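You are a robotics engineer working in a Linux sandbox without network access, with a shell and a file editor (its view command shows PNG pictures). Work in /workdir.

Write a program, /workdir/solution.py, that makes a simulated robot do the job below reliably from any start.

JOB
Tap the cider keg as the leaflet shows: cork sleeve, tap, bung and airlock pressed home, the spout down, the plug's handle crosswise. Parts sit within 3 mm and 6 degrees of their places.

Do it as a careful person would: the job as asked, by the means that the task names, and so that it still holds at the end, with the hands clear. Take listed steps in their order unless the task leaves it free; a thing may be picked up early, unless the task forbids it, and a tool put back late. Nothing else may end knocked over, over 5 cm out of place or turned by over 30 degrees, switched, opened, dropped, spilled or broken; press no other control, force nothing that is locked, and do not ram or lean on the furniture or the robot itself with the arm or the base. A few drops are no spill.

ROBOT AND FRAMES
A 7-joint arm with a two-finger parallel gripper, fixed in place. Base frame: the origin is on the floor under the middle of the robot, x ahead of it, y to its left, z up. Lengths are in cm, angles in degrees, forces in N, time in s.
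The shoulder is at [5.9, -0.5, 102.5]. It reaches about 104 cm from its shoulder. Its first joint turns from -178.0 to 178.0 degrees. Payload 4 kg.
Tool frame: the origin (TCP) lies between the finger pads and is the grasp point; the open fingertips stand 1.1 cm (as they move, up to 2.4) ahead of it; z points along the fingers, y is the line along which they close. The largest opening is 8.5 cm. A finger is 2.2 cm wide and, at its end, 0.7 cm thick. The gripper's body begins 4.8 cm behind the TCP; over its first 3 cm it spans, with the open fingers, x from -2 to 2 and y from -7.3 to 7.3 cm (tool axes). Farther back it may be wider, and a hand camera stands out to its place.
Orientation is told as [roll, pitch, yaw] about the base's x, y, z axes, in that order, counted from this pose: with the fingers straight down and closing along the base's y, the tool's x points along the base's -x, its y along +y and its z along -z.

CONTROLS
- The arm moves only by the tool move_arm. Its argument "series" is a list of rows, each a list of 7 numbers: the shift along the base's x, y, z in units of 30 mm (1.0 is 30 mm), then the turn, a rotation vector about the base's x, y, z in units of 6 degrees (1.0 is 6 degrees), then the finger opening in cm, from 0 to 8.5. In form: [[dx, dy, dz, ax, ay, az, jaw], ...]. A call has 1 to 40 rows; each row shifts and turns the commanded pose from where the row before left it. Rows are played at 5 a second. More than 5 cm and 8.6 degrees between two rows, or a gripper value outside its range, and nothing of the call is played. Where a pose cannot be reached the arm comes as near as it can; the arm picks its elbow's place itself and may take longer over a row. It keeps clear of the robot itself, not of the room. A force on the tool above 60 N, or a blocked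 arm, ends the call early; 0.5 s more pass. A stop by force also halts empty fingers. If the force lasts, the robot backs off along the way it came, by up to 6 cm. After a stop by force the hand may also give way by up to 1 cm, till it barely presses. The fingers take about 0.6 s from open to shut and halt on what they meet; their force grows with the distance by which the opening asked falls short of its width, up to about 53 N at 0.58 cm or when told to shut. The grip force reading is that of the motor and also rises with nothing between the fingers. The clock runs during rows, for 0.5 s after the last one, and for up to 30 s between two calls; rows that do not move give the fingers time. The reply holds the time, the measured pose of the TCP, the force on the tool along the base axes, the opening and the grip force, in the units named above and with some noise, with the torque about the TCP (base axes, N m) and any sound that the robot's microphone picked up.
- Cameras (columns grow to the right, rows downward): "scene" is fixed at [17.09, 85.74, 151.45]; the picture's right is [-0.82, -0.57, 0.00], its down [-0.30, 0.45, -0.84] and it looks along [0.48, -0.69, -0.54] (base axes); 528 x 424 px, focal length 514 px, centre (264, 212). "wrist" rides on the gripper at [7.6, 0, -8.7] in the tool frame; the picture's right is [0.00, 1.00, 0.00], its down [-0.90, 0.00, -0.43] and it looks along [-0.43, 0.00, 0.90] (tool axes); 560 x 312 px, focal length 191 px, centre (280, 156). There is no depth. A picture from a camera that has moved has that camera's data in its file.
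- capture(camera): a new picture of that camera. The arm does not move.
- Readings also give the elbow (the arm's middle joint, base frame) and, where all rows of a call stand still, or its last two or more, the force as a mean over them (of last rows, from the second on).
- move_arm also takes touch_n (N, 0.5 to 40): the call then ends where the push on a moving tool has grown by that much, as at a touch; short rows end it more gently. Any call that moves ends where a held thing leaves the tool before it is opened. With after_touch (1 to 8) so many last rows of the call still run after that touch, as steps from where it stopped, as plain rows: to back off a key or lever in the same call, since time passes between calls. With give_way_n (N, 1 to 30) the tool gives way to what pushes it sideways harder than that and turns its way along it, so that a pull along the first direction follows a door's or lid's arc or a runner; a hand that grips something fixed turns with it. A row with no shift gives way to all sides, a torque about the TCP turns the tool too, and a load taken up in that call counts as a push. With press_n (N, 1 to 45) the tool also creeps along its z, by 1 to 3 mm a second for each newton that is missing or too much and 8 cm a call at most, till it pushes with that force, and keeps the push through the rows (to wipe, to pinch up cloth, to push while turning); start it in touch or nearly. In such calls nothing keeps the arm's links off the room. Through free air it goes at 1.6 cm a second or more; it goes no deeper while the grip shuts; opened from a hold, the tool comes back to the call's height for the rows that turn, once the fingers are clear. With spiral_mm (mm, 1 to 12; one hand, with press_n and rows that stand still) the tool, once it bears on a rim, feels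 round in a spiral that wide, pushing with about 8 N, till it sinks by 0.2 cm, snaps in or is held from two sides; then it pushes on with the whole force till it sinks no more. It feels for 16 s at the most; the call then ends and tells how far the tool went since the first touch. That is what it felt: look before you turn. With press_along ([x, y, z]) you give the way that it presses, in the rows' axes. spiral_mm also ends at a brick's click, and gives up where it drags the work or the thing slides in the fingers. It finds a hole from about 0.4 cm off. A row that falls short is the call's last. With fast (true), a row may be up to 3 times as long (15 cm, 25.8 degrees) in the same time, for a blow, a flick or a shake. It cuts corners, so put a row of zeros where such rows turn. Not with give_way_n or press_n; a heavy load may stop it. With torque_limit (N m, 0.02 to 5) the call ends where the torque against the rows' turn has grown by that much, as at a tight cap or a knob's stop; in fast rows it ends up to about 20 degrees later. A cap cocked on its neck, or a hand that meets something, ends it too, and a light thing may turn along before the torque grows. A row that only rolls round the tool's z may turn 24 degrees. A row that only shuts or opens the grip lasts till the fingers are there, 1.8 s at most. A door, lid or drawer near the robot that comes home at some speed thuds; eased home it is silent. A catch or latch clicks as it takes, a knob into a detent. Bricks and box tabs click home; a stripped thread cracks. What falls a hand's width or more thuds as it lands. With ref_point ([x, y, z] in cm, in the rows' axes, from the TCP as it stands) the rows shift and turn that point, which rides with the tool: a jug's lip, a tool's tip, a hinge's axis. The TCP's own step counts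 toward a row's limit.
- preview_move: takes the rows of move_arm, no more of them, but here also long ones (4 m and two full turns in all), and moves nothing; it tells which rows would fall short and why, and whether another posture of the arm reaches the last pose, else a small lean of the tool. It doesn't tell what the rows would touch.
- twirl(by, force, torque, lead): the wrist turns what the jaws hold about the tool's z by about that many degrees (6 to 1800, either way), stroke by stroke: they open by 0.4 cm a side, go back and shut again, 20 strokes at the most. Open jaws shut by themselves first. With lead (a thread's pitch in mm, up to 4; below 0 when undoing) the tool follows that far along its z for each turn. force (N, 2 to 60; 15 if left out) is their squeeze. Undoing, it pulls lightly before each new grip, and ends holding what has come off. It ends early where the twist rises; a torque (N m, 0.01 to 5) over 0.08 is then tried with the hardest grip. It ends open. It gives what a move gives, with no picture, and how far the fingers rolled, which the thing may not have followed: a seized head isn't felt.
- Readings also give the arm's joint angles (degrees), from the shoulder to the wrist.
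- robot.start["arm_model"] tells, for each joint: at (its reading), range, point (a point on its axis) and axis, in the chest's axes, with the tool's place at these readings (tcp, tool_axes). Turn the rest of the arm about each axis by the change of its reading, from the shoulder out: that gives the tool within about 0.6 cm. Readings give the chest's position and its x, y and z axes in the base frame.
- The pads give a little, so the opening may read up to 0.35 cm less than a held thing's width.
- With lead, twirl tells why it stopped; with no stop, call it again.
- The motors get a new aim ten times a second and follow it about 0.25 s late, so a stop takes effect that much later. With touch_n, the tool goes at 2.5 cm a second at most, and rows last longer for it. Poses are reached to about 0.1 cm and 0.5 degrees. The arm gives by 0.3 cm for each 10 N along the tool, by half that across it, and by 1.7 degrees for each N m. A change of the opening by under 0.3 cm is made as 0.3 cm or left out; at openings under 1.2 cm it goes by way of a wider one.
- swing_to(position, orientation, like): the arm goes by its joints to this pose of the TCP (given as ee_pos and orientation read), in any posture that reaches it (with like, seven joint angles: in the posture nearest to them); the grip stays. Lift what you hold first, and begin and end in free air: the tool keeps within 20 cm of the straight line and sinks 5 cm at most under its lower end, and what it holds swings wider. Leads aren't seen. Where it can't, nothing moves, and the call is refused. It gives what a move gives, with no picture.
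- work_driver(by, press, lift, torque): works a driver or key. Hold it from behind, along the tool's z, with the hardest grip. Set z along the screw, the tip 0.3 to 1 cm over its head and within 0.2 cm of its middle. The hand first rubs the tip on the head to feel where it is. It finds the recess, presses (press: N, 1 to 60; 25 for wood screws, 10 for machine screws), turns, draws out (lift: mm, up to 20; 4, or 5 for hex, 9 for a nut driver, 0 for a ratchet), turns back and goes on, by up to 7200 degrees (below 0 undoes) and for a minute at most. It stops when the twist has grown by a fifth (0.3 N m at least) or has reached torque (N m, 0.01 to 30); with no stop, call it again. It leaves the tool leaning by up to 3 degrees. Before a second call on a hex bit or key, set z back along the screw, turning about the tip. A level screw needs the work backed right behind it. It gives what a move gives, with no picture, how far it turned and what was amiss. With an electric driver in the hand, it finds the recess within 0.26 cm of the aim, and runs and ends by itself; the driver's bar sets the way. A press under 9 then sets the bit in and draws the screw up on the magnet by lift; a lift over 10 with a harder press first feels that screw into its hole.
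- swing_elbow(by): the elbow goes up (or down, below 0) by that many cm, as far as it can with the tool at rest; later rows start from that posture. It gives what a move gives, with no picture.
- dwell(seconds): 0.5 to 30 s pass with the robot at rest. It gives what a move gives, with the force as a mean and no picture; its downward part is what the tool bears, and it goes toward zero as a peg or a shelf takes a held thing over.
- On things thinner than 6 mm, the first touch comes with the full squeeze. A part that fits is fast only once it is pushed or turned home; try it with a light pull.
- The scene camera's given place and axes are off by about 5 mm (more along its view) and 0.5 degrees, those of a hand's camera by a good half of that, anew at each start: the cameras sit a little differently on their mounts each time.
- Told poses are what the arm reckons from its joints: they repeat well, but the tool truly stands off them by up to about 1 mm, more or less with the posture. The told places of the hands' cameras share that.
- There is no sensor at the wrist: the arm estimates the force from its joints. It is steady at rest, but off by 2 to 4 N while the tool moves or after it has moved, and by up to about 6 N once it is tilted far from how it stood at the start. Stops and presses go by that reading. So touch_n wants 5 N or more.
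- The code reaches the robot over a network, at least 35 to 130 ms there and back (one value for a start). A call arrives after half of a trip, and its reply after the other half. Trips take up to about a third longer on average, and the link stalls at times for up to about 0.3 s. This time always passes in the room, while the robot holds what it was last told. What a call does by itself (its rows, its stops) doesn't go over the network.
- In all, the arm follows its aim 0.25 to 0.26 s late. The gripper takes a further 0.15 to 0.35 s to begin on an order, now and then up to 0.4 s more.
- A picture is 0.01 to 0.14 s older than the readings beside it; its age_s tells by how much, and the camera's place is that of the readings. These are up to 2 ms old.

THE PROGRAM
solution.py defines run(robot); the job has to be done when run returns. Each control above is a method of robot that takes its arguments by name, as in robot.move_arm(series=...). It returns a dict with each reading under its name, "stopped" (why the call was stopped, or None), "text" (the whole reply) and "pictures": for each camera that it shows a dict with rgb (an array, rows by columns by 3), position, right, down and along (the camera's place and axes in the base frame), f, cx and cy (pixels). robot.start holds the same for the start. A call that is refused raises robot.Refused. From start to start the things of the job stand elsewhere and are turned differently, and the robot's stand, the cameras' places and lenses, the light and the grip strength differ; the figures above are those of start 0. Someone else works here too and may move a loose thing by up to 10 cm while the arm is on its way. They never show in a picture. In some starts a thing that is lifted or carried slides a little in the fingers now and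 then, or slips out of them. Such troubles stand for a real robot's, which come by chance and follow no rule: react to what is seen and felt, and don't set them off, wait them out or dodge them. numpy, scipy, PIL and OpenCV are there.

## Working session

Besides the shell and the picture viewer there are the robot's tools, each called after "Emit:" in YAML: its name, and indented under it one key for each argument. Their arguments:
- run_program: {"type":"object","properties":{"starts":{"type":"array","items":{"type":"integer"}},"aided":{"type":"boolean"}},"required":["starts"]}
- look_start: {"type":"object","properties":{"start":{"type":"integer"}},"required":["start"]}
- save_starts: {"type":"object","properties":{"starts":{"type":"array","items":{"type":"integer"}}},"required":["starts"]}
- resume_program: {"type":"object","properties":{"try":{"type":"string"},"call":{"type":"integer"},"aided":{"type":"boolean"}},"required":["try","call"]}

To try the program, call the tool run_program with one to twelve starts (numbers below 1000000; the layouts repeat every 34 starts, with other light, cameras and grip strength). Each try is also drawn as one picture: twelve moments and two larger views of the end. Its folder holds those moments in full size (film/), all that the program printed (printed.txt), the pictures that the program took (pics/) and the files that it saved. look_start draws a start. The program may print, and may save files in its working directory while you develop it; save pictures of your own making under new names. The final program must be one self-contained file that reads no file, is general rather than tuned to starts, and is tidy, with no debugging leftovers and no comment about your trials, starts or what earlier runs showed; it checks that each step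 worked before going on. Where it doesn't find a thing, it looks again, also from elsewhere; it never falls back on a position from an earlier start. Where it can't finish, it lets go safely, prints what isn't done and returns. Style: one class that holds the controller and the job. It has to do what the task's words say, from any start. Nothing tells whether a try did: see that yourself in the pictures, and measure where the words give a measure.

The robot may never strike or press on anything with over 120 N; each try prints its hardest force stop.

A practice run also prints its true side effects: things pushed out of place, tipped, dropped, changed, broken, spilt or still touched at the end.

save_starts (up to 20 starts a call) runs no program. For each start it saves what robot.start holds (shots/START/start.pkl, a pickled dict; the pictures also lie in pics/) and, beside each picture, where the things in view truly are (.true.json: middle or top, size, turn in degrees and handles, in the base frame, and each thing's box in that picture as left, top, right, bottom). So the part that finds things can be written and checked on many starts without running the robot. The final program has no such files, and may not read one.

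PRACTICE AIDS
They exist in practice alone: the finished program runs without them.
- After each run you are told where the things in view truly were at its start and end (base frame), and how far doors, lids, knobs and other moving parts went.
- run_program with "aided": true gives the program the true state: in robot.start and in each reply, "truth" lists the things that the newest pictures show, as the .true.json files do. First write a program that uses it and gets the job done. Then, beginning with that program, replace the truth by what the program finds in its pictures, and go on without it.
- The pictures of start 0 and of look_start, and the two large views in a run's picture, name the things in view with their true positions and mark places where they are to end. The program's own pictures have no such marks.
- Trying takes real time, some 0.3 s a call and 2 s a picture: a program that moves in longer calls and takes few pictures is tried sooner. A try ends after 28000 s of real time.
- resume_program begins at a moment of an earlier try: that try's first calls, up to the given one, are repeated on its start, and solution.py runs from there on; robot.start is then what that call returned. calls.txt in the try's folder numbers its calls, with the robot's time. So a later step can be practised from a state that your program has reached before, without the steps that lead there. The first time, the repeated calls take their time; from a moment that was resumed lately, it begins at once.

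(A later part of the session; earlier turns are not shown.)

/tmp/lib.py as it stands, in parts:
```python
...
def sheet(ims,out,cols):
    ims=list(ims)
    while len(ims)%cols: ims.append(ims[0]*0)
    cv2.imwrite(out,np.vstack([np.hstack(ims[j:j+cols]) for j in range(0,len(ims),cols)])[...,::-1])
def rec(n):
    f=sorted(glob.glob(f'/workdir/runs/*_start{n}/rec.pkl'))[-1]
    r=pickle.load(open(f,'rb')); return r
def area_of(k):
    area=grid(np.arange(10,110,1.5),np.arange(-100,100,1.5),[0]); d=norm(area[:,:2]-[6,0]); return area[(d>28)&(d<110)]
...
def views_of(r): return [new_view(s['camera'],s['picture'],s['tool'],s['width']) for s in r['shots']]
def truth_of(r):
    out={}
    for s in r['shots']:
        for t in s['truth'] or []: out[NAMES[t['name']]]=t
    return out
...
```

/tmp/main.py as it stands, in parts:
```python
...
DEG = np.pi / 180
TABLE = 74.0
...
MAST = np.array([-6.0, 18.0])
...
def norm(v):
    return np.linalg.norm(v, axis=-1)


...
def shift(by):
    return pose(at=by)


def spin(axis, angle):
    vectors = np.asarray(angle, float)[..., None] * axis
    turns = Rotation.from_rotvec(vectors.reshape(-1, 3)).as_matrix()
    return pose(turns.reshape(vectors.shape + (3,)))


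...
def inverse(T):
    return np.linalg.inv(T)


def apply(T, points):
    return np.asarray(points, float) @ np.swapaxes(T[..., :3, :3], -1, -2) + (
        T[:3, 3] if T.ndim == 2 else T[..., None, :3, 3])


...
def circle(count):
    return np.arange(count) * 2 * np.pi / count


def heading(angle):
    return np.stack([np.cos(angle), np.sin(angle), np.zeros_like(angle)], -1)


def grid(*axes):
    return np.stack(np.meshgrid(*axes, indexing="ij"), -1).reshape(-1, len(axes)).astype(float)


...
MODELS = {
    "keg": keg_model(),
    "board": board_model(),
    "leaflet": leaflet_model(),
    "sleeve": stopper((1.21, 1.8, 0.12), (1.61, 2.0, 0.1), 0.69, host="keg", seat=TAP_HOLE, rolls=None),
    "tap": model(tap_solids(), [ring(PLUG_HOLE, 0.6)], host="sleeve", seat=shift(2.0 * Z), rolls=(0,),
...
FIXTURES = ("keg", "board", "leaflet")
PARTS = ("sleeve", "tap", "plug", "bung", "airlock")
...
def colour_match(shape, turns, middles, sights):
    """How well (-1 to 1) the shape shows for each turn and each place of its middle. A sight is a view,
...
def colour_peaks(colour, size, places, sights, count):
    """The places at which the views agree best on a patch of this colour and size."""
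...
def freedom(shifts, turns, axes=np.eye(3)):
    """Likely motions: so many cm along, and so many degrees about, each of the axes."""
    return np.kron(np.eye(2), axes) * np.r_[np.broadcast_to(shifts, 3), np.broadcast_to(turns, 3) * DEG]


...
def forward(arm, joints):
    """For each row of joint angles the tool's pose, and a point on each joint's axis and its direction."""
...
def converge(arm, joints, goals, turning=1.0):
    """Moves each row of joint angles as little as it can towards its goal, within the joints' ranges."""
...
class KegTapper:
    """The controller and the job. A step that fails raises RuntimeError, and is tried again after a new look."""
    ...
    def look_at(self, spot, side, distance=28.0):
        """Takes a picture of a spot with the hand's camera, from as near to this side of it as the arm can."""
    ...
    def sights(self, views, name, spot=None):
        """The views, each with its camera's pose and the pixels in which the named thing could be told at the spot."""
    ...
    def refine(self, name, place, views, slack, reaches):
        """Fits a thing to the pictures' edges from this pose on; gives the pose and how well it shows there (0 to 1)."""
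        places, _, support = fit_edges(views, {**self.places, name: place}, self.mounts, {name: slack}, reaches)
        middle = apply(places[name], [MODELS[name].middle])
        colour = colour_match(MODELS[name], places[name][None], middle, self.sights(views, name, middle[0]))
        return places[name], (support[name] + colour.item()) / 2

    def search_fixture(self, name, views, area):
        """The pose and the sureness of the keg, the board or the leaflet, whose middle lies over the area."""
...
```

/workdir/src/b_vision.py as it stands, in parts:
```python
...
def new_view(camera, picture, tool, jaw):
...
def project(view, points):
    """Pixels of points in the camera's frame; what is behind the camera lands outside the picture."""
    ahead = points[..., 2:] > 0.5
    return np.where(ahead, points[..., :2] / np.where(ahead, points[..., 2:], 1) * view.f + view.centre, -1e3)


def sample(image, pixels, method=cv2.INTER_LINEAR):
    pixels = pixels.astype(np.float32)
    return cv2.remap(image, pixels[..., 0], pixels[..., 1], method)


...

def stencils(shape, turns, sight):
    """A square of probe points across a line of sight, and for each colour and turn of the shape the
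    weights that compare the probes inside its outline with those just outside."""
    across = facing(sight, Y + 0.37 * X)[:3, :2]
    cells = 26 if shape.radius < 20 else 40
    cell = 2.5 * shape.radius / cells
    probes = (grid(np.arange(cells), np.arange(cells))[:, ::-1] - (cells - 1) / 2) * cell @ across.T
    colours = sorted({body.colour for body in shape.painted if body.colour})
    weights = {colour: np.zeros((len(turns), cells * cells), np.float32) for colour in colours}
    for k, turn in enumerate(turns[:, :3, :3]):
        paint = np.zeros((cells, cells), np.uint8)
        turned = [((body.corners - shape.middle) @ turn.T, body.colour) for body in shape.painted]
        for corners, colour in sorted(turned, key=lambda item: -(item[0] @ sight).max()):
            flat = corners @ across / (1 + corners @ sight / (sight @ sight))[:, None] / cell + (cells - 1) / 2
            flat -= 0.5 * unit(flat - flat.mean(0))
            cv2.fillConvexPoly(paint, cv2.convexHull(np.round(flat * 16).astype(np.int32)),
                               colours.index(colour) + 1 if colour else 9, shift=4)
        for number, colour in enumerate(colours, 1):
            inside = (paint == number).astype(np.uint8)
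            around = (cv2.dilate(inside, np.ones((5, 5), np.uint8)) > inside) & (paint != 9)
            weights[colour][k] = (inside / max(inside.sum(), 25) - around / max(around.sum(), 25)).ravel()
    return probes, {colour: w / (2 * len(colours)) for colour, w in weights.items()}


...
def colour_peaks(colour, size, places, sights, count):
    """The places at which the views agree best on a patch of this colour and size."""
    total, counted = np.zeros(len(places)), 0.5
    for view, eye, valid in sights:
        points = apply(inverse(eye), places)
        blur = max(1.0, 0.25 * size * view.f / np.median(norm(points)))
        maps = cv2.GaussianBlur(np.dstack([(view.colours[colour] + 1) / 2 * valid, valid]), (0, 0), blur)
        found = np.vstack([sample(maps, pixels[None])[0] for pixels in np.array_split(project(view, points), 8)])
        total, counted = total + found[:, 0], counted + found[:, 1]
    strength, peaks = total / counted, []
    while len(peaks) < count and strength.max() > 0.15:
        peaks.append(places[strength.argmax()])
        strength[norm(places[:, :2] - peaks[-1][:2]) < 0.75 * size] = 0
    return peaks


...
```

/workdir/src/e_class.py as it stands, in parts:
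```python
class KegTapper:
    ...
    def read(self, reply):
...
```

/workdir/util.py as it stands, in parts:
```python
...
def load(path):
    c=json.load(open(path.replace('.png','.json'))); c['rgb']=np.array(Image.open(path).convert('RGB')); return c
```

```bash
cd /tmp && cat > t_part.py <<'EOF'
from lib import *
from multiprocessing import Pool
CAL=pickle.load(open('/tmp/cal.pkl','rb'))
def lying_turns(name):
    rolls={"tap":circle(4),"plug":circle(8)[:4]}.get(name,[0])
    yaw,tilt,roll=grid(circle(24),np.array((0,65,90,115,180))*DEG,rolls).T
    turns=spin(Z,yaw)@spin(Y,tilt)@spin(Z,roll)
    key=turns[:,:3,2] if MODELS[name].rolls is None else turns[:,:3,:3].reshape(-1,9)
    return turns[np.unique(key.round(2)+0.0,axis=0,return_index=True)[1]]
def search_part(self,name,views,area,dbg=False):
    shape=MODELS[name]; turns=lying_turns(name)
    places=np.vstack([area+(TABLE+h)*Z for h in (2,3.8)])
    offsets=grid(*[np.linspace(-0.5,0.5,9)*shape.radius]*2,(-1,0,1))
    guesses=[]
    for peak in colour_peaks(shape.solids[0].colour,shape.radius,places,self.sights(views,name),6):
        scores=colour_match(shape,turns,peak+offsets,self.sights(views,name,peak))
        if dbg: print('  peak',peak,scores.max())
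        for k in np.argsort(-scores.max(1))[:12]:
            guesses.append((scores[k].max(),shift(peak+offsets[scores[k].argmax()])@turns[k]@shift(-shape.middle)))
    guesses.sort(key=lambda g:-g[0])
    fits=[self.refine(name,place,views,freedom(.5,15),(5,4,3,2,1.5)) for _,place in guesses[:10]]
    if dbg:
        for g,f in zip(guesses,fits): print('   ',round(g[0],2),apply(g[1],shape.middle),g[1][:3,2],'->',apply(f[0],shape.middle),f[0][:3,2],round(f[1],2))
    return max(fits,key=lambda f:f[1],default=(None,0))
def one(n,dbg=False):
    if CAL[n] is None: return f"{n} no data",None
    r=rec(n); k=KegTapper(Record(start=r['start'])); V=views_of(r); tr=truth_of(r); t0=time.time()
    k.places,k.mounts=CAL[n]; k.places=dict(k.places); out=[]
    area=grid(np.arange(10,110,.75),np.arange(-100,100,.75),[0]); area=area[norm(area[:,:2]-k.places['board'][:2,3])<40]
    for name in ('tap','sleeve','bung','airlock','plug'):
        if dbg: print(name,tr[name])
        T,q=search_part(k,name,V[2:6]+V[:1],area,dbg)
        if T is None: out.append(name+' NONE'); continue
        k.places[name]=T
        e=apply(T,MODELS[name].middle)-tr[name]['centre']; tilt=np.degrees(np.arccos(T[2,2]))
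        out.append(f"{name[:3]} {norm(e):.2f} t{tilt:.0f}/{tr[name]['tilt']} q{q:.2f}"+(' !!' if norm(e)>.4 or abs(tilt-tr[name]['tilt'])>10 else ''))
    return f"{n} {time.time()-t0:.0f}s "+' | '.join(out),k.places
if __name__=='__main__':
    if len(sys.argv)>1: print(one(int(sys.argv[1]),True)[0]); sys.exit()
    with Pool(2) as p: out=p.map(one,range(34,68),1)
    for o in out: print(o[0])
    pickle.dump({n:o[1] for n,o in zip(range(34,68),out)},open('/tmp/parts.pkl','wb'))
EOF
OMP_NUM_THREADS=1 python t_part.py
```

```text
34 11s tap 0.06 t90/90 q0.80 | sle 0.08 t90/90 q0.82 | bun 0.15 t1/0 q0.78 | air 33.33 t113/88 q0.44 !! | plu 0.18 t1/0 q0.78
35 11s tap 0.06 t90/90 q0.77 | sle 0.11 t89/90 q0.81 | bun 0.15 t1/0 q0.79 | air 0.11 t89/88 q0.80 | plu 0.14 t95/95 q0.78
36 11s tap 0.31 t90/90 q0.71 | sle 0.23 t89/90 q0.78 | bun 0.22 t3/0 q0.77 | air 0.26 t91/88 q0.70 | plu 0.19 t3/0 q0.69
37 11s tap 0.24 t90/90 q0.77 | sle 0.18 t90/90 q0.82 | bun 0.19 t1/0 q0.82 | air 55.68 t112/88 q0.43 !! | plu 0.14 t1/0 q0.81
38 11s tap 0.18 t90/90 q0.77 | sle 0.27 t90/90 q0.83 | bun 0.78 t53/0 q0.61 !! | air 0.24 t88/88 q0.79 | plu 0.21 t1/0 q0.80
39 11s tap 0.27 t90/90 q0.76 | sle 0.25 t89/90 q0.79 | bun 0.21 t90/90 q0.74 | air 29.14 t113/88 q0.38 !! | plu 0.26 t1/0 q0.76
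40 11s tap 0.12 t90/90 q0.72 | sle 0.20 t89/90 q0.80 | bun 0.22 t3/0 q0.73 | air 0.24 t92/88 q0.72 | plu 0.13 t2/0 q0.75
41 11s tap 0.22 t90/90 q0.73 | sle 0.19 t89/90 q0.80 | bun 0.08 t1/0 q0.74 | air 0.17 t93/92 q0.69 | plu 0.17 t63/64 q0.74
42 11s tap 0.15 t90/90 q0.78 | sle 0.19 t90/90 q0.83 | bun 0.15 t1/0 q0.80 | air 0.16 t88/88 q0.81 | plu 0.12 t1/0 q0.80
43 11s tap 0.13 t90/90 q0.73 | sle 0.17 t89/90 q0.82 | bun 0.68 t166/0 q0.52 !! | air 0.11 t88/88 q0.71 | plu 0.06 t0/0 q0.82
44 12s tap 0.09 t90/90 q0.76 | sle 0.11 t89/90 q0.85 | bun 0.09 t0/0 q0.81 | air 0.15 t90/88 q0.73 | plu 0.14 t1/0 q0.79
45 12s tap 0.11 t90/90 q0.81 | sle 0.07 t90/90 q0.84 | bun 0.10 t2/0 q0.81 | air 11.01 t127/88 q0.27 !! | plu 0.10 t1/0 q0.76
46 12s tap 0.13 t90/90 q0.79 | sle 0.12 t88/90 q0.83 | bun 0.06 t1/0 q0.75 | air 0.12 t89/88 q0.82 | plu 0.06 t1/0 q0.78
47 13s tap 0.07 t90/90 q0.78 | sle 0.13 t89/90 q0.82 | bun 0.15 t1/0 q0.75 | air 0.17 t89/88 q0.78 | plu 0.19 t0/0 q0.79
48 13s tap 0.12 t90/90 q0.76 | sle 0.03 t89/90 q0.85 | bun 0.09 t2/0 q0.76 | air 12.08 t131/88 q0.30 !! | plu 0.08 t1/0 q0.82
49 12s tap 0.17 t90/90 q0.81 | sle 0.09 t89/90 q0.84 | bun 0.14 t1/0 q0.81 | air 47.41 t114/88 q0.45 !! | plu 0.46 t3/0 q0.73 !!
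50 11s tap 0.23 t90/90 q0.79 | sle 0.23 t90/90 q0.82 | bun 0.17 t1/0 q0.78 | air 0.15 t88/88 q0.82 | plu 0.20 t1/0 q0.74
51 11s tap 0.29 t91/90 q0.73 | sle 0.23 t88/90 q0.77 | bun 0.14 t1/0 q0.75 | air 28.62 t114/88 q0.37 !! | plu 0.23 t3/0 q0.59
52 11s tap 0.18 t90/90 q0.80 | sle 0.18 t90/90 q0.86 | bun 0.10 t1/0 q0.80 | air 53.35 t112/88 q0.43 !! | plu 0.09 t0/0 q0.83
53 no data
54 11s tap 0.17 t90/90 q0.81 | sle 0.05 t90/90 q0.84 | bun 0.07 t2/0 q0.77 | air 0.07 t88/88 q0.73 | plu 0.11 t1/0 q0.82
55 12s tap 0.14 t90/90 q0.77 | sle 0.13 t89/90 q0.84 | bun 0.12 t0/0 q0.78 | air 14.81 t119/88 q0.27 !! | plu 0.09 t0/0 q0.81
56 12s tap 0.17 t90/90 q0.72 | sle 0.18 t88/90 q0.76 | bun 0.51 t49/0 q0.59 !! | air 29.09 t123/88 q0.41 !! | plu 0.12 t1/0 q0.70
57 12s tap 0.33 t90/90 q0.69 | sle 0.26 t90/90 q0.75 | bun 0.41 t91/90 q0.76 !! | air 0.21 t87/88 q0.72 | plu 0.19 t0/0 q0.79
58 11s tap 0.05 t90/90 q0.81 | sle 0.09 t89/90 q0.77 | bun 0.08 t2/0 q0.77 | air 23.42 t116/88 q0.32 !! | plu 0.06 t0/0 q0.82
59 12s tap 0.11 t90/90 q0.80 | sle 0.16 t88/90 q0.81 | bun 0.17 t1/0 q0.83 | air 0.20 t88/88 q0.79 | plu 0.21 t1/0 q0.82
60 12s tap 0.07 t90/90 q0.76 | sle 0.08 t90/90 q0.79 | bun 0.09 t1/0 q0.72 | air 0.12 t89/88 q0.73 | plu 0.14 t1/0 q0.78
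61 12s tap 0.08 t90/90 q0.69 | sle 0.11 t91/90 q0.85 | bun 0.15 t2/0 q0.76 | air 0.11 t90/88 q0.72 | plu 0.20 t0/0 q0.78
62 12s tap 0.11 t90/90 q0.78 | sle 0.05 t90/90 q0.83 | bun 0.13 t71/70 q0.78 | air 0.03 t89/88 q0.73 | plu 0.04 t1/0 q0.83
63 12s tap 0.17 t90/90 q0.73 | sle 0.15 t88/90 q0.84 | bun 0.17 t1/0 q0.77 | air 0.13 t89/88 q0.78 | plu 0.15 t1/0 q0.73
64 11s tap 0.13 t90/90 q0.75 | sle 0.16 t89/90 q0.83 | bun 0.14 t1/0 q0.77 | air 0.16 t89/88 q0.72 | plu 0.13 t1/0 q0.79
65 11s tap 0.10 t90/90 q0.74 | sle 0.03 t92/90 q0.73 | bun 1.32 t168/0 q0.54 !! | air 42.49 t115/88 q0.44 !! | plu 41.28 t67/0 q0.45 !!
66 11s tap 0.21 t90/90 q0.71 | sle 0.20 t89/90 q0.78 | bun 0.16 t4/0 q0.71 | air 26.26 t110/88 q0.26 !! | plu 0.26 t3/0 q0.71
67 11s tap 0.22 t90/90 q0.77 | sle 0.23 t91/90 q0.80 | bun 0.15 t1/0 q0.74 | air 0.23 t88/88 q0.74 | plu 0.20 t0/0 q0.72
```

```bash
cd /tmp && cat > t_e.py <<'EOF'
from lib import *
P=pickle.load(open('/tmp/parts.pkl','rb')); CAL=pickle.load(open('/tmp/cal.pkl','rb'))
E={}
for n in range(34,68):
    if P[n] is None: continue
    tr=truth_of(rec(n)); row=[]
    for name in PARTS+('board',):
        e=apply(P[n][name],MODELS[name].middle)-tr[name]['centre']
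        if norm(e)<.45: E.setdefault(name,[]).append(e)
        row.append(str(e) if norm(e)<.5 else '-')
    if n in (36,39,51,57,50,67,49): print(n,*row)
for k,v in E.items(): print(k,np.mean(v,0),np.std(v,0))
for n in (36,57,51):
    r=rec(n); print([ (round(s['picture']['f'],1),s['picture'].get('age_s')) for s in r['shots']])
EOF
OMP_NUM_THREADS=1 python t_e.py; OMP_NUM_THREADS=1 python t_part.py 65
```

```text
36 [-0.16  0.13  0.11] [-0.23  0.15  0.15] [-0.08  0.16  0.04] [-0.1   0.18  0.07] [-0.09  0.16  0.18] [-0.11  0.12 -0.01]
39 [-0.08  0.22  0.08] [-0.13  0.19  0.14] [ 0.02  0.26 -0.  ] [0.02 0.18 0.11] - [ 0.02  0.2  -0.01]
49 [-0.03  0.05  0.06] [-0.08  0.12  0.08] [ 0.27  0.32 -0.16] [ 0.02  0.12 -0.07] - [-0.03  0.06 -0.01]
50 [-0.01 -0.22  0.07] [-0.08 -0.2   0.07] [-0.02 -0.2  -0.  ] [-0.   -0.17 -0.  ] [ 0.02 -0.14  0.04] [-0.05 -0.2  -0.01]
51 [-0.18  0.09  0.1 ] [-0.25  0.05  0.15] [-0.15  0.17 -0.07] [-0.12  0.06 -0.01] - [-0.11  0.05 -0.01]
57 [-0.25  0.06  0.04] [-0.32  0.02  0.08] [-0.11  0.16 -0.  ] [-0.29  0.18  0.23] [-0.16  0.13  0.03] [-0.24  0.01 -0.01]
67 [-0.02  0.18  0.13] [-0.06  0.18  0.11] [-0.01  0.2   0.04] [-0.06  0.13  0.03] [ 0.16  0.17 -0.01] [ 0.03  0.23 -0.01]
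sleeve [-0.01  0.01  0.06] [0.1  0.11 0.04]
tap [-0.07  0.    0.07] [0.1  0.1  0.04]
plug [0.   0.02 0.02] [0.09 0.12 0.04]
bung [ 0.01  0.03 -0.01] [0.11 0.1  0.06]
board [ 0.   -0.   -0.01] [0.09 0.1  0.  ]
airlock [0.01 0.01 0.04] [0.11 0.11 0.05]
[(467.6, 0.139), (190.6, 0.106), (190.6, 0.133), (190.6, 0.12), (190.6, 0.122), (190.6, 0.129), (467.6, 0.121)]
[(582.5, 0.026), (190.6, 0.025), (190.6, 0.03), (190.6, 0.04), (190.6, 0.023), (190.6, 0.025), (582.5, 0.029)]
[(582.5, 0.082), (190.6, 0.035), (190.6, 0.051), (190.6, 0.051), (190.6, 0.03), (190.6, 0.028), (582.5, 0.055)]
tap {'name': 'wooden tap', 'centre': [37.5, 39.0, 78.1], 'size': [2.6, 3.8, 11.2], 'yaw': -90.0, 'tilt': 90, 'foot_top_z': [76.2, 80.0]}
  peak [37.   38.75 77.8 ] 0.69394445
  peak [28.   44.75 77.8 ] 0.46332952
  peak [36.25 49.25 76.  ] 0.43710628
  peak [41.5  38.75 77.8 ] 0.632257
  peak [32.5  38.75 76.  ] 0.4888194
  peak [57.25 53.   77.8 ] 0.18018688
    0.69 [37.75 38.75 77.8 ] [-1.  0.  0.] -> [37.43 38.99 78.17] [-1. -0. -0.] 0.74
    0.65 [37.   38.75 77.8 ] [0.91 0.   0.42] -> [36.77 38.85 77.59] [0.91 0.05 0.42] 0.51
    0.64 [37.75 39.5  78.8 ] [-1.  0.  0.] -> [37.44 39.44 78.62] [-1.   -0.    0.01] 0.62
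    0.63 [38.51 38.75 78.8 ] [-1.  0.  0.] -> [38.52 38.97 78.2 ] [-1.   -0.02  0.01] 0.6
    0.62 [37.75 38.75 78.8 ] [-1.  0.  0.] -> [37.44 39.   79.07] [-1. -0. -0.] 0.64
    0.62 [37.75 38.75 78.8 ] [-1.  0.  0.] -> [37.44 38.55 78.67] [-1. -0.  0.] 0.64
    0.62 [38.51 38.75 78.8 ] [-1.  0.  0.] -> [38.5  38.55 78.68] [-1.   -0.01  0.  ] 0.56
    0.61 [38.51 39.5  78.8 ] [-1.  0.  0.] -> [38.5  39.43 78.7 ] [-1.   -0.01  0.02] 0.55
    0.61 [37.75 38.75 78.8 ] [1. 0. 0.] -> [37.81 39.03 79.01] [ 1.   -0.01 -0.08] 0.51
    0.6 [37.75 38.75 77.8 ] [1. 0. 0.] -> [37.99 38.98 78.23] [ 1.   -0.01  0.01] 0.54
sleeve {'name': 'cork sleeve', 'centre': [36.7, 49.0, 76.4], 'size': [3.2, 3.2, 3.8], 'yaw': -90.0, 'tilt': 90, 'foot_top_z': [74.8, 78.0]}
  peak [28.  44.  77.8] 0.49489352
  peak [37.  48.5 77.8] 0.62339747
  peak [27.25 46.25 76.  ] 0.4524094
  peak [35.5 50.  76. ] 0.6035728
  peak [25.  45.5 76. ] 0.32326683
  peak [57.25 53.75 77.8 ] 0.2591057
    0.62 [36.7  49.11 76.8 ] [-1.  0.  0.] -> [36.71 49.   76.42] [-1. -0.  0.] 0.71
    0.6 [36.71 48.79 77.  ] [-0.88  0.23 -0.42] -> [36.7  49.02 76.42] [-1.   -0.04 -0.03] 0.73
    0.6 [36.71 49.09 77.  ] [-1.  0.  0.] -> [36.71 49.   76.42] [-1. -0. -0.] 0.72
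    0.6 [36.71 49.09 77.  ] [-0.91  0.   -0.42] -> [36.73 49.01 76.42] [-1.    0.03 -0.01] 0.71
    0.59 [36.39 49.11 76.8 ] [ 0.91  0.   -0.42] -> [36.42 48.98 76.59] [ 0.92 -0.06 -0.38] 0.54
    0.59 [36.71 49.09 77.  ] [-0.91  0.    0.42] -> [36.66 49.   76.64] [-0.97  0.    0.24] 0.63
    0.59 [36.39 48.8  76.8 ] [ 0.88  0.23 -0.42] -> [36.41 48.97 76.48] [ 0.93  0.24 -0.29] 0.54
    0.59 [36.7  49.11 76.8 ] [-0.91  0.   -0.42] -> [36.73 49.01 76.42] [-1.   -0.01 -0.01] 0.71
    0.59 [36.7  49.11 76.8 ] [-0.91  0.    0.42] -> [36.7  49.02 76.47] [-1.   -0.04  0.08] 0.67
    0.59 [36.7 48.8 76.8] [-0.88  0.23 -0.42] -> [36.71 49.02 76.4 ] [-1.   -0.02 -0.01] 0.73
bung {'name': 'wooden bung', 'centre': [27.1, 44.8, 75.7], 'size': [4.0, 4.0, 3.4], 'yaw': -105.0, 'tilt': 0, 'foot_top_z': [74.0, 77.4]}
  peak [28.  44.  77.8] 0.5541868
  peak [27.25 46.25 76.  ] 0.51227576
  peak [25.75 44.75 76.  ] 0.50072676
  peak [57.25 53.75 77.8 ] 0.22703175
  peak [26.5 42.5 77.8] 0.48627266
  peak [29.5 45.5 77.8] 0.512601
    0.55 [28.   44.63 76.8 ] [-0.   -0.91  0.42] -> [28.08 44.62 76.92] [-0.03 -0.9   0.44] 0.48
    0.54 [27.69 44.63 76.8 ] [ 0.45 -0.78  0.42] -> [27.69 44.68 76.97] [ 0.34 -0.86  0.39] 0.49
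    0.54 [27.69 44.94 76.8 ] [ 0.23 -0.88  0.42] -> [27.43 44.9  76.87] [ 0.35 -0.93  0.15] 0.51
    0.54 [28.   44.63 76.8 ] [-0.91  0.   -0.42] -> [27.89 44.87 76.8 ] [-0.97 -0.1  -0.24] 0.5
    0.53 [27.37 44.63 76.8 ] [ 0.  0. -1.] -> [27.18 44.73 77.01] [-0.19  0.08 -0.98] 0.54
    0.53 [27.69 44.94 76.8 ] [-0.88 -0.23 -0.42] -> [27.66 44.92 76.96] [-0.83 -0.13 -0.55] 0.46
    0.53 [28.   44.63 76.8 ] [-0.88  0.23 -0.42] -> [28.11 44.38 77.04] [-0.97  0.11 -0.24] 0.48
    0.52 [27.69 44.31 76.8 ] [0.45 0.78 0.42] -> [27.71 44.49 76.87] [0.43 0.82 0.38] 0.45
    0.52 [28.   44.63 76.8 ] [-0.97 -0.26  0.  ] -> [27.74 44.88 76.74] [-0.96 -0.18 -0.21] 0.47
    0.52 [27.69 44.94 76.8 ] [-0.78 -0.45 -0.42] -> [27.45 44.93 76.86] [-0.81 -0.49 -0.32] 0.49
airlock {'name': 'white airlock', 'centre': [53.7, 41.9, 75.6], 'size': [3.4, 3.4, 7.4], 'yaw': -59.0, 'tilt': 88, 'foot_top_z': [73.6, 77.6]}
  peak [19.75 56.75 76.  ] 0.22615592
  peak [13.  56.  77.8] 0.23095448
  peak [16.75 53.75 77.8 ] 0.21715124
  peak [16.   56.75 77.8 ] 0.22662379
  peak [10.   56.75 76.  ] 0.23037367
  peak [20.5  50.75 77.8 ] 0.22687425
    0.23 [13.  55.  77.8] [-0.45  0.78 -0.42] -> [13.32 54.95 78.  ] [-0.41  0.82 -0.4 ] 0.43
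    0.23 [12.   55.75 77.  ] [-0.45  0.78 -0.42] -> [11.96 56.04 77.25] [-0.45  0.86 -0.24] 0.37
    0.23 [12.   55.25 75.  ] [-0.64  0.64 -0.42] -> [12.06 54.98 75.22] [-0.65  0.65 -0.4 ] 0.32
    0.23 [22.5  51.25 78.8 ] [-0.88  0.23 -0.42] -> [22.23 51.28 78.65] [-0.92  0.19 -0.34] 0.4
    0.23 [14.   54.75 76.8 ] [-0.45  0.78 -0.42] -> [13.6  55.08 76.61] [-0.5   0.81 -0.32] 0.42
    0.23 [21.75 54.75 75.  ] [-0.64  0.64 -0.42] -> [21.92 54.38 75.12] [-0.63  0.64 -0.44] 0.41
    0.23 [21.75 54.75 75.  ] [ 0.    0.91 -0.42] -> [21.99 54.64 75.21] [-0.04  0.9  -0.43] 0.43
    0.22 [15.25 54.25 78.8 ] [-0.45  0.78 -0.42] -> [15.01 54.11 78.73] [-0.49  0.74 -0.46] 0.41
    0.21 [19.5  48.75 77.8 ] [-0.45  0.78 -0.42] -> [19.88 48.88 78.23] [-0.47  0.73 -0.49] 0.39
    0.21 [13.  55.5 77.8] [-0.23  0.88 -0.42] -> [13.43 55.22 78.12] [-0.33  0.85 -0.42] 0.44
plug {'name': 'tap plug', 'centre': [56.9, 52.4, 76.5], 'size': [4.0, 1.9, 5.1], 'yaw': 79.0, 'tilt': 0, 'foot_top_z': [74.0, 79.1]}
  peak [50.5 41.  76. ] 0.5419988
  peak [57.25 53.   77.8 ] 0.528775
  peak [56.5  50.75 77.8 ] 0.537269
  peak [46.75 11.75 76.  ] 0.5765662
  peak [57.25 12.5  76.  ] 0.57450277
  peak [46.   9.5 77.8] 0.5594774
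    0.58 [47.14 12.14 75.  ] [0.23 0.88 0.42] -> [47.12 11.89 74.88] [0.17 0.89 0.43] 0.4
    0.57 [57.25 12.11 75.  ] [-0.45 -0.78 -0.42] -> [57.33 11.99 74.99] [-0.37 -0.81 -0.45] 0.41
    0.57 [46.75 11.36 77.  ] [ 0.  0. -1.] -> [46.65 11.32 76.97] [ 0.04  0.29 -0.96] 0.37
    0.57 [46.75 11.36 77.  ] [ 0.  0. -1.] -> [46.46 11.15 76.87] [-0.01  0.1  -1.  ] 0.39
    0.57 [57.25 12.11 75.  ] [-0.5  -0.87  0.  ] -> [57.38 12.17 75.12] [-0.49 -0.86  0.11] 0.43
    0.56 [56.86 11.34 75.  ] [ 0.45  0.78 -0.42] -> [57.06 11.49 75.14] [ 0.34  0.85 -0.41] 0.45
    0.56 [46.39 10.66 78.8 ] [ 0.  0. -1.] -> [45.77 10.5  78.56] [-0.13  0.03 -0.99] 0.27
    0.56 [46.39 10.66 78.8 ] [ 0.  0. -1.] -> [45.8  10.54 78.63] [-0.06  0.24 -0.97] 0.24
    0.56 [47.14 12.52 75.  ] [-0.23 -0.88  0.42] -> [47.06 12.34 75.12] [-0.25 -0.89  0.39] 0.45
    0.55 [45.61  9.5  78.8 ] [0. 0. 1.] -> [45.12  9.41 78.62] [-0.03  0.06  1.  ] 0.31
65 11s tap 0.10 t90/90 q0.74 | sle 0.03 t92/90 q0.73 | bun 1.32 t168/0 q0.54 !! | air 42.49 t115/88 q0.44 !! | plu 41.28 t67/0 q0.45 !!
```

```bash
cd /workdir && python - <<'EOF'
import re
p='src/e_class.py'; s=open(p).read()
s=s.rstrip('\n')+'''

    def search_part(self, name, views, area):
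        """The pose and the sureness of a loose part, however it lies, whose middle is over the area."""
        shape, (turns, tilts) = MODELS[name], lying_turns(name)
        lowest = apply(turns, shape.corners - shape.middle)[..., 2].min(1)
        offsets = grid(*[np.linspace(-0.85, 0.85, 13) * min(shape.radius, 4)] * 2, np.arange(1, 4.6, 0.7))
        guesses = []
        for peak in colour_peaks(shape.solids[-1].colour, 3.5, np.vstack([area + (TABLE + height) * Z for height in (2, 3.8)]),
                                 self.sights(views, name), 8):
            middles = offsets + (*peak[:2], TABLE)
            on_board = (np.abs(apply(inverse(self.places["board"]), middles)[:, :2]) < (9, 11)).all(1)
            gaps = lowest[:, None] + offsets[:, 2]
            scores = colour_match(shape, turns, middles, self.sights(views, name, peak))
            scores[(gaps < -0.45) | (gaps > 0.45 + 3.4 * on_board)] = -1
            for tilt in np.unique(tilts):
                for k in np.argsort(-scores.max(1) * (tilts == tilt))[:2]:
                    guesses.append((scores[k].max(), shift(middles[scores[k].argmax()]) @ turns[k] @ shift(-shape.middle)))
        guesses.sort(key=lambda guess: -guess[0])
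        fits = [self.refine(name, place, views, freedom(0.5, 15), (6, 4, 3, 2)) for _, place in guesses[:20]]
        place, _ = max(fits, key=lambda fit: fit[1], default=(None, 0))
        return self.refine(name, place, views, freedom(0.5, 15), (3, 2, 1.5, 1.5)) if fits else (None, 0)
'''
open(p,'w').write(s)
p='src/b_vision.py'; s=open(p).read()
s=s.replace('''def stencils(shape''','''def lying_turns(name):
    """The ways in which a loose part may stand, lie or lean, and the tilt of its axis in each."""
    rolls = {"tap": circle(4), "plug": circle(8)[:4]}.get(name, [0])
    yaws, tilts, rolls = grid(circle(24), np.array((0, 65, 90, 115, 180)) * DEG, rolls).T
    turns = spin(Z, yaws) @ spin(Y, tilts) @ spin(Z, rolls)
    looks = turns[:, :3, :3].reshape(-1, 9) if MODELS[name].rolls else turns[:, :3, 2]
    different = np.unique(looks.round(2) + 0.0, axis=0, return_index=True)[1]
    return turns[different], tilts[different]


def stencils(shape''')
open(p,'w').write(s)
EOF
cd /tmp && python - <<'EOF'
s=open('t_part.py').read()
a=s.index('def lying_turns'); b=s.index('def one')
s=s[:a]+s[b:]
s=s.replace("search_part(k,name,V[2:6]+V[:1],area,dbg)","k.search_part(name,V[2:6]+V[:1],area)").replace("k.places[name]=T\n","k.places.update({name:T} if q>.55 else {})\n")
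open('t_part.py','w').write(s)
EOF
OMP_NUM_THREADS=1 python t_part.py
```

```text
34 20s tap 0.05 t90/90 q0.80 | sle 0.08 t90/90 q0.81 | bun 0.15 t1/0 q0.80 | air 0.18 t89/88 q0.80 | plu 0.18 t1/0 q0.80
35 20s tap 0.06 t90/90 q0.77 | sle 0.12 t89/90 q0.79 | bun 0.16 t2/0 q0.79 | air 0.12 t89/88 q0.79 | plu 0.13 t95/95 q0.78
36 19s tap 0.31 t90/90 q0.71 | sle 0.24 t89/90 q0.76 | bun 0.25 t3/0 q0.77 | air 0.24 t92/88 q0.69 | plu 0.23 t3/0 q0.67
37 20s tap 0.24 t90/90 q0.77 | sle 0.18 t90/90 q0.81 | bun 0.19 t1/0 q0.82 | air 0.24 t89/88 q0.78 | plu 0.14 t1/0 q0.81
38 19s tap 0.18 t90/90 q0.77 | sle 0.27 t90/90 q0.82 | bun 0.24 t1/0 q0.76 | air 0.23 t89/88 q0.80 | plu 0.21 t1/0 q0.79
39 20s tap 0.27 t90/90 q0.76 | sle 0.25 t89/90 q0.79 | bun 0.21 t90/90 q0.75 | air 0.32 t88/88 q0.72 | plu 0.26 t1/0 q0.75
40 19s tap 0.13 t90/90 q0.72 | sle 0.19 t87/90 q0.80 | bun 0.23 t3/0 q0.72 | air 0.23 t91/88 q0.73 | plu 0.14 t2/0 q0.75
41 20s tap 0.22 t90/90 q0.73 | sle 0.18 t88/90 q0.79 | bun 0.08 t1/0 q0.74 | air 0.16 t92/92 q0.69 | plu 0.15 t63/64 q0.73
42 19s tap 0.15 t90/90 q0.79 | sle 0.19 t90/90 q0.81 | bun 0.16 t1/0 q0.80 | air 0.16 t89/88 q0.81 | plu 0.13 t0/0 q0.79
43 20s tap 0.13 t90/90 q0.73 | sle 0.17 t90/90 q0.81 | bun 0.09 t0/0 q0.68 | air 0.11 t88/88 q0.71 | plu 0.06 t0/0 q0.82
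44 19s tap 0.09 t90/90 q0.76 | sle 0.12 t89/90 q0.85 | bun 0.09 t0/0 q0.80 | air 0.16 t90/88 q0.74 | plu 0.14 t1/0 q0.78
45 19s tap 0.11 t90/90 q0.80 | sle 0.08 t90/90 q0.82 | bun 0.10 t2/0 q0.82 | air 0.08 t88/88 q0.78 | plu 0.11 t1/0 q0.76
46 20s tap 0.13 t90/90 q0.79 | sle 0.11 t89/90 q0.82 | bun 0.06 t1/0 q0.75 | air 0.12 t89/88 q0.82 | plu 0.06 t1/0 q0.78
47 20s tap 0.07 t90/90 q0.78 | sle 0.14 t90/90 q0.82 | bun 0.15 t1/0 q0.76 | air 0.17 t89/88 q0.78 | plu 0.21 t1/0 q0.78
48 19s tap 0.12 t90/90 q0.76 | sle 0.04 t89/90 q0.84 | bun 0.10 t2/0 q0.77 | air 0.07 t89/88 q0.75 | plu 0.08 t1/0 q0.82
49 20s tap 0.17 t90/90 q0.81 | sle 0.08 t90/90 q0.83 | bun 0.13 t1/0 q0.80 | air 0.13 t89/88 q0.76 | plu 0.28 t3/0 q0.69
50 19s tap 0.23 t90/90 q0.79 | sle 0.23 t90/90 q0.82 | bun 0.19 t1/0 q0.76 | air 0.14 t88/88 q0.81 | plu 0.20 t1/0 q0.75
51 17s tap 0.29 t91/90 q0.73 | sle 0.25 t89/90 q0.77 | bun 0.14 t2/0 q0.77 | airlock NONE | plu 0.29 t2/0 q0.59
52 19s tap 0.18 t90/90 q0.80 | sle 0.18 t90/90 q0.85 | bun 0.11 t1/0 q0.81 | air 0.10 t88/88 q0.82 | plu 0.09 t0/0 q0.82
53 no data
54 18s tap 0.17 t90/90 q0.81 | sle 0.05 t90/90 q0.84 | bun 0.08 t2/0 q0.77 | air 0.07 t88/88 q0.73 | plu 0.11 t1/0 q0.81
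55 19s tap 0.14 t90/90 q0.77 | sle 0.13 t89/90 q0.83 | bun 0.13 t0/0 q0.78 | air 0.14 t87/88 q0.72 | plu 0.09 t0/0 q0.81
56 19s tap 0.17 t90/90 q0.72 | sle 0.18 t89/90 q0.74 | bun 0.20 t1/0 q0.74 | air 0.15 t91/88 q0.69 | plu 0.08 t1/0 q0.69
57 18s tap 0.33 t90/90 q0.68 | sle 0.22 t90/90 q0.74 | bun 0.40 t91/90 q0.75 !! | air 0.21 t89/88 q0.71 | plu 0.20 t0/0 q0.79
58 18s tap 0.06 t90/90 q0.81 | sle 0.10 t90/90 q0.76 | bun 0.09 t2/0 q0.77 | air 0.14 t89/88 q0.78 | plu 0.06 t0/0 q0.82
59 18s tap 0.11 t90/90 q0.80 | sle 0.16 t88/90 q0.81 | bun 0.17 t1/0 q0.83 | air 0.20 t89/88 q0.77 | plu 0.21 t1/0 q0.80
60 18s tap 0.07 t90/90 q0.75 | sle 0.10 t89/90 q0.78 | bun 0.09 t2/0 q0.72 | air 0.12 t89/88 q0.72 | plu 0.14 t1/0 q0.77
61 18s tap 0.08 t90/90 q0.69 | sle 0.11 t90/90 q0.83 | bun 0.14 t2/0 q0.76 | air 0.10 t89/88 q0.71 | plu 0.20 t1/0 q0.78
62 18s tap 0.11 t90/90 q0.78 | sle 0.05 t89/90 q0.83 | bun 0.13 t71/70 q0.77 | air 0.03 t89/88 q0.72 | plu 0.04 t1/0 q0.83
63 18s tap 0.17 t90/90 q0.74 | sle 0.15 t88/90 q0.83 | bun 0.18 t2/0 q0.76 | air 0.14 t89/88 q0.78 | plu 0.15 t1/0 q0.73
64 17s tap 0.13 t90/90 q0.75 | sle 0.16 t89/90 q0.82 | bun 0.13 t1/0 q0.78 | air 0.16 t89/88 q0.73 | plu 0.13 t1/0 q0.79
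65 18s tap 0.10 t90/90 q0.74 | sle 0.02 t90/90 q0.71 | bun 0.03 t1/0 q0.66 | air 0.05 t88/88 q0.72 | plu 0.06 t1/0 q0.67
66 18s tap 0.20 t90/90 q0.71 | sle 0.21 t89/90 q0.76 | bun 0.18 t5/0 q0.70 | air 0.27 t91/88 q0.68 | plu 0.27 t3/0 q0.70
67 17s tap 0.22 t90/90 q0.77 | sle 0.22 t90/90 q0.80 | bun 0.13 t2/0 q0.73 | air 0.25 t87/88 q0.72 | plu 0.20 t0/0 q0.71
```

```bash
cd /tmp && cat > t_v.py <<'EOF'
from lib import *
n=int(sys.argv[1]); r=rec(n); V=views_of(r); ims=[]
for j in (2,3,4):
    rgb=r['shots'][j]['picture']['rgb']; c=V[j].colours
    m=np.dstack([(c['red']+1)/2,(c['walnut']+1)/2,(c['white']+1)/2])
    ims+= [rgb,(m*255).astype(np.uint8)]
sheet(ims,'/tmp/o.png',2)
EOF
OMP_NUM_THREADS=1 python t_v.py 51
```

```text
(no output)
```

View /tmp/o.png

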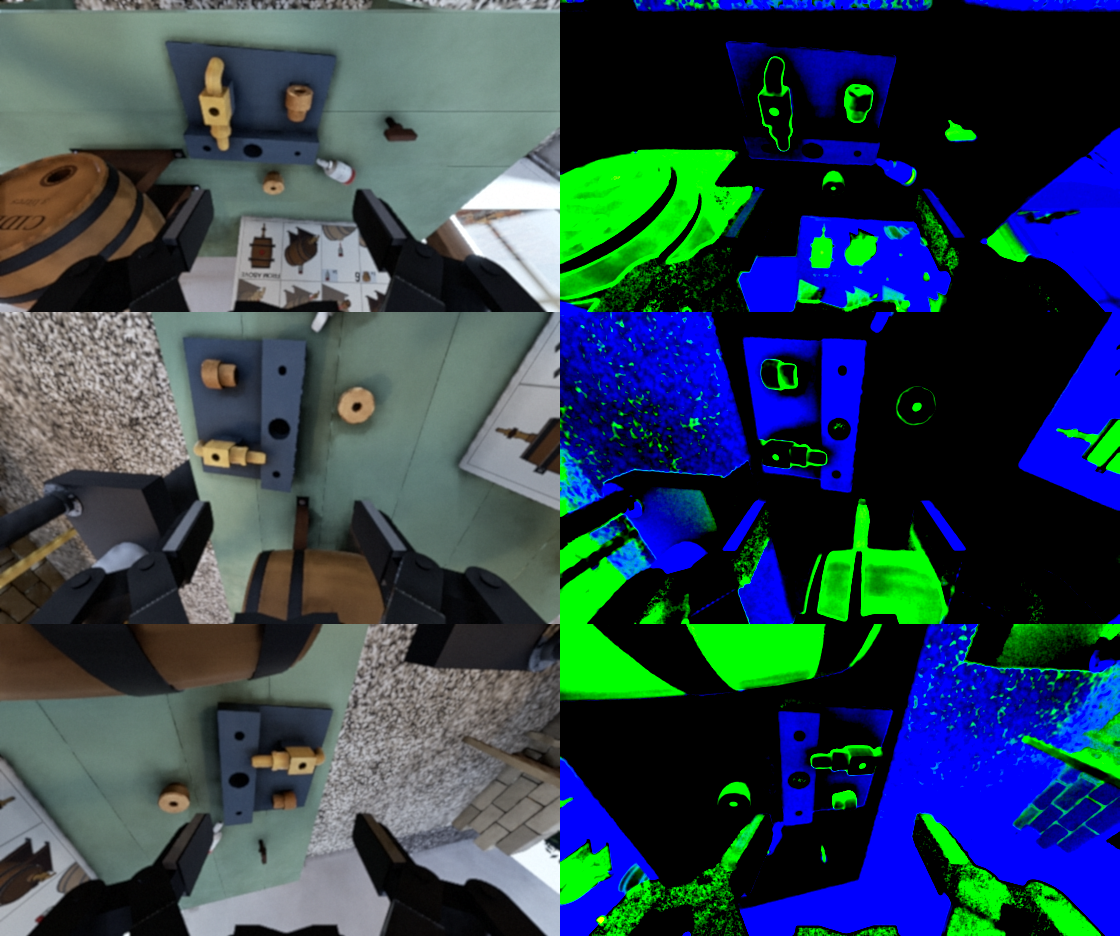

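```bash
cd /workdir && sed -i 's/strength.max() > 0.15/strength.max() > 0.02/' src/b_vision.py && cd /tmp && cat > t53.py <<'EOF'
from lib import *
r=rec(53); s=r['start']
k=KegTapper(Record(start=s))
sh=r['shots'][0]; v=new_view('scene',sh['picture'],k.tool,8.5)
for name in FIXTURES: k.places[name],q=k.search_fixture(name,[v],area_of(k))
def sw(tool,joints):
    print(np.degrees(k.joints),np.degrees(joints),tool[:3,3])
    goal=converge(k.arm,joints[None],tool[None])[0]
    even=k.joints+np.linspace(0,1,9)[:,None]*(goal-k.joints)
    T,P,_=forward(k.arm,even); print(np.c_[T[:,:3,3],P[:,3],norm(P[:,3,:2]-MAST)]); raise SystemExit
k.swing=sw
B=k.places['board']; az=np.arctan2(*(k.arm.shoulder-B[:3,3])[1::-1])
k.look_at(apply(B,(0,4,2)),heading(az-60*DEG)+np.tan(60*DEG)*Z)
EOF
OMP_NUM_THREADS=1 python t53.py
cat > t_tab.py <<'EOF'
from lib import *
CAL=pickle.load(open('/tmp/cal.pkl','rb')); ims=[]
for n in (34,40,44,62,65,49,59,57):
    r=rec(n); s=r['shots'][0]; v=new_view('scene',s['picture'],s['tool'],8.5); pl,mo=CAL[n]
    g=grid(np.arange(-50,50,.4),np.arange(-60,90,.4),[0])
    px=project(v,apply(inverse(v.told@mo['scene'])@pl['keg'],g)).reshape(250,375,2)
    im=sample(s['picture']['rgb'],px).copy(); im[::25,::5]=255; im[::5,::25]=255; im[125]=(255,0,0); im[:,150]=(255,0,0)
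    ims.append(im[::-1,::-1])
sheet(ims,'/tmp/o.png',4)
EOF
OMP_NUM_THREADS=1 python t_tab.py
```

```text
[-123.   -29.6  -69.    83.5  -28.6  105.9 -131.7] [  37.43   28.67  -29.45   97.83 -141.52  -47.41 -114.48] [40.16 41.23 93.63]
[[ 37.4   -3.88 116.17  16.8   18.38 138.78  22.8 ]
 [ 47.84   3.47 121.32   8.79  16.22 141.23  14.9 ]
 [ 54.36  12.52 130.59   3.74  11.1  143.03  11.94]
 [ 57.82  18.69 139.52   2.55   4.93 144.15  15.62]
 [ 61.4   21.94 142.99   5.1   -0.21 144.57  21.32]
 [ 65.19  25.93 137.88  10.27  -2.56 144.28  26.22]
 [ 64.97  32.77 124.83  16.26  -1.12 143.29  29.35]
 [ 56.41  39.66 108.09  20.97   4.08 141.61  30.35]
 [ 40.16  41.23  93.63  22.55  12.02 139.26  29.17]]
```

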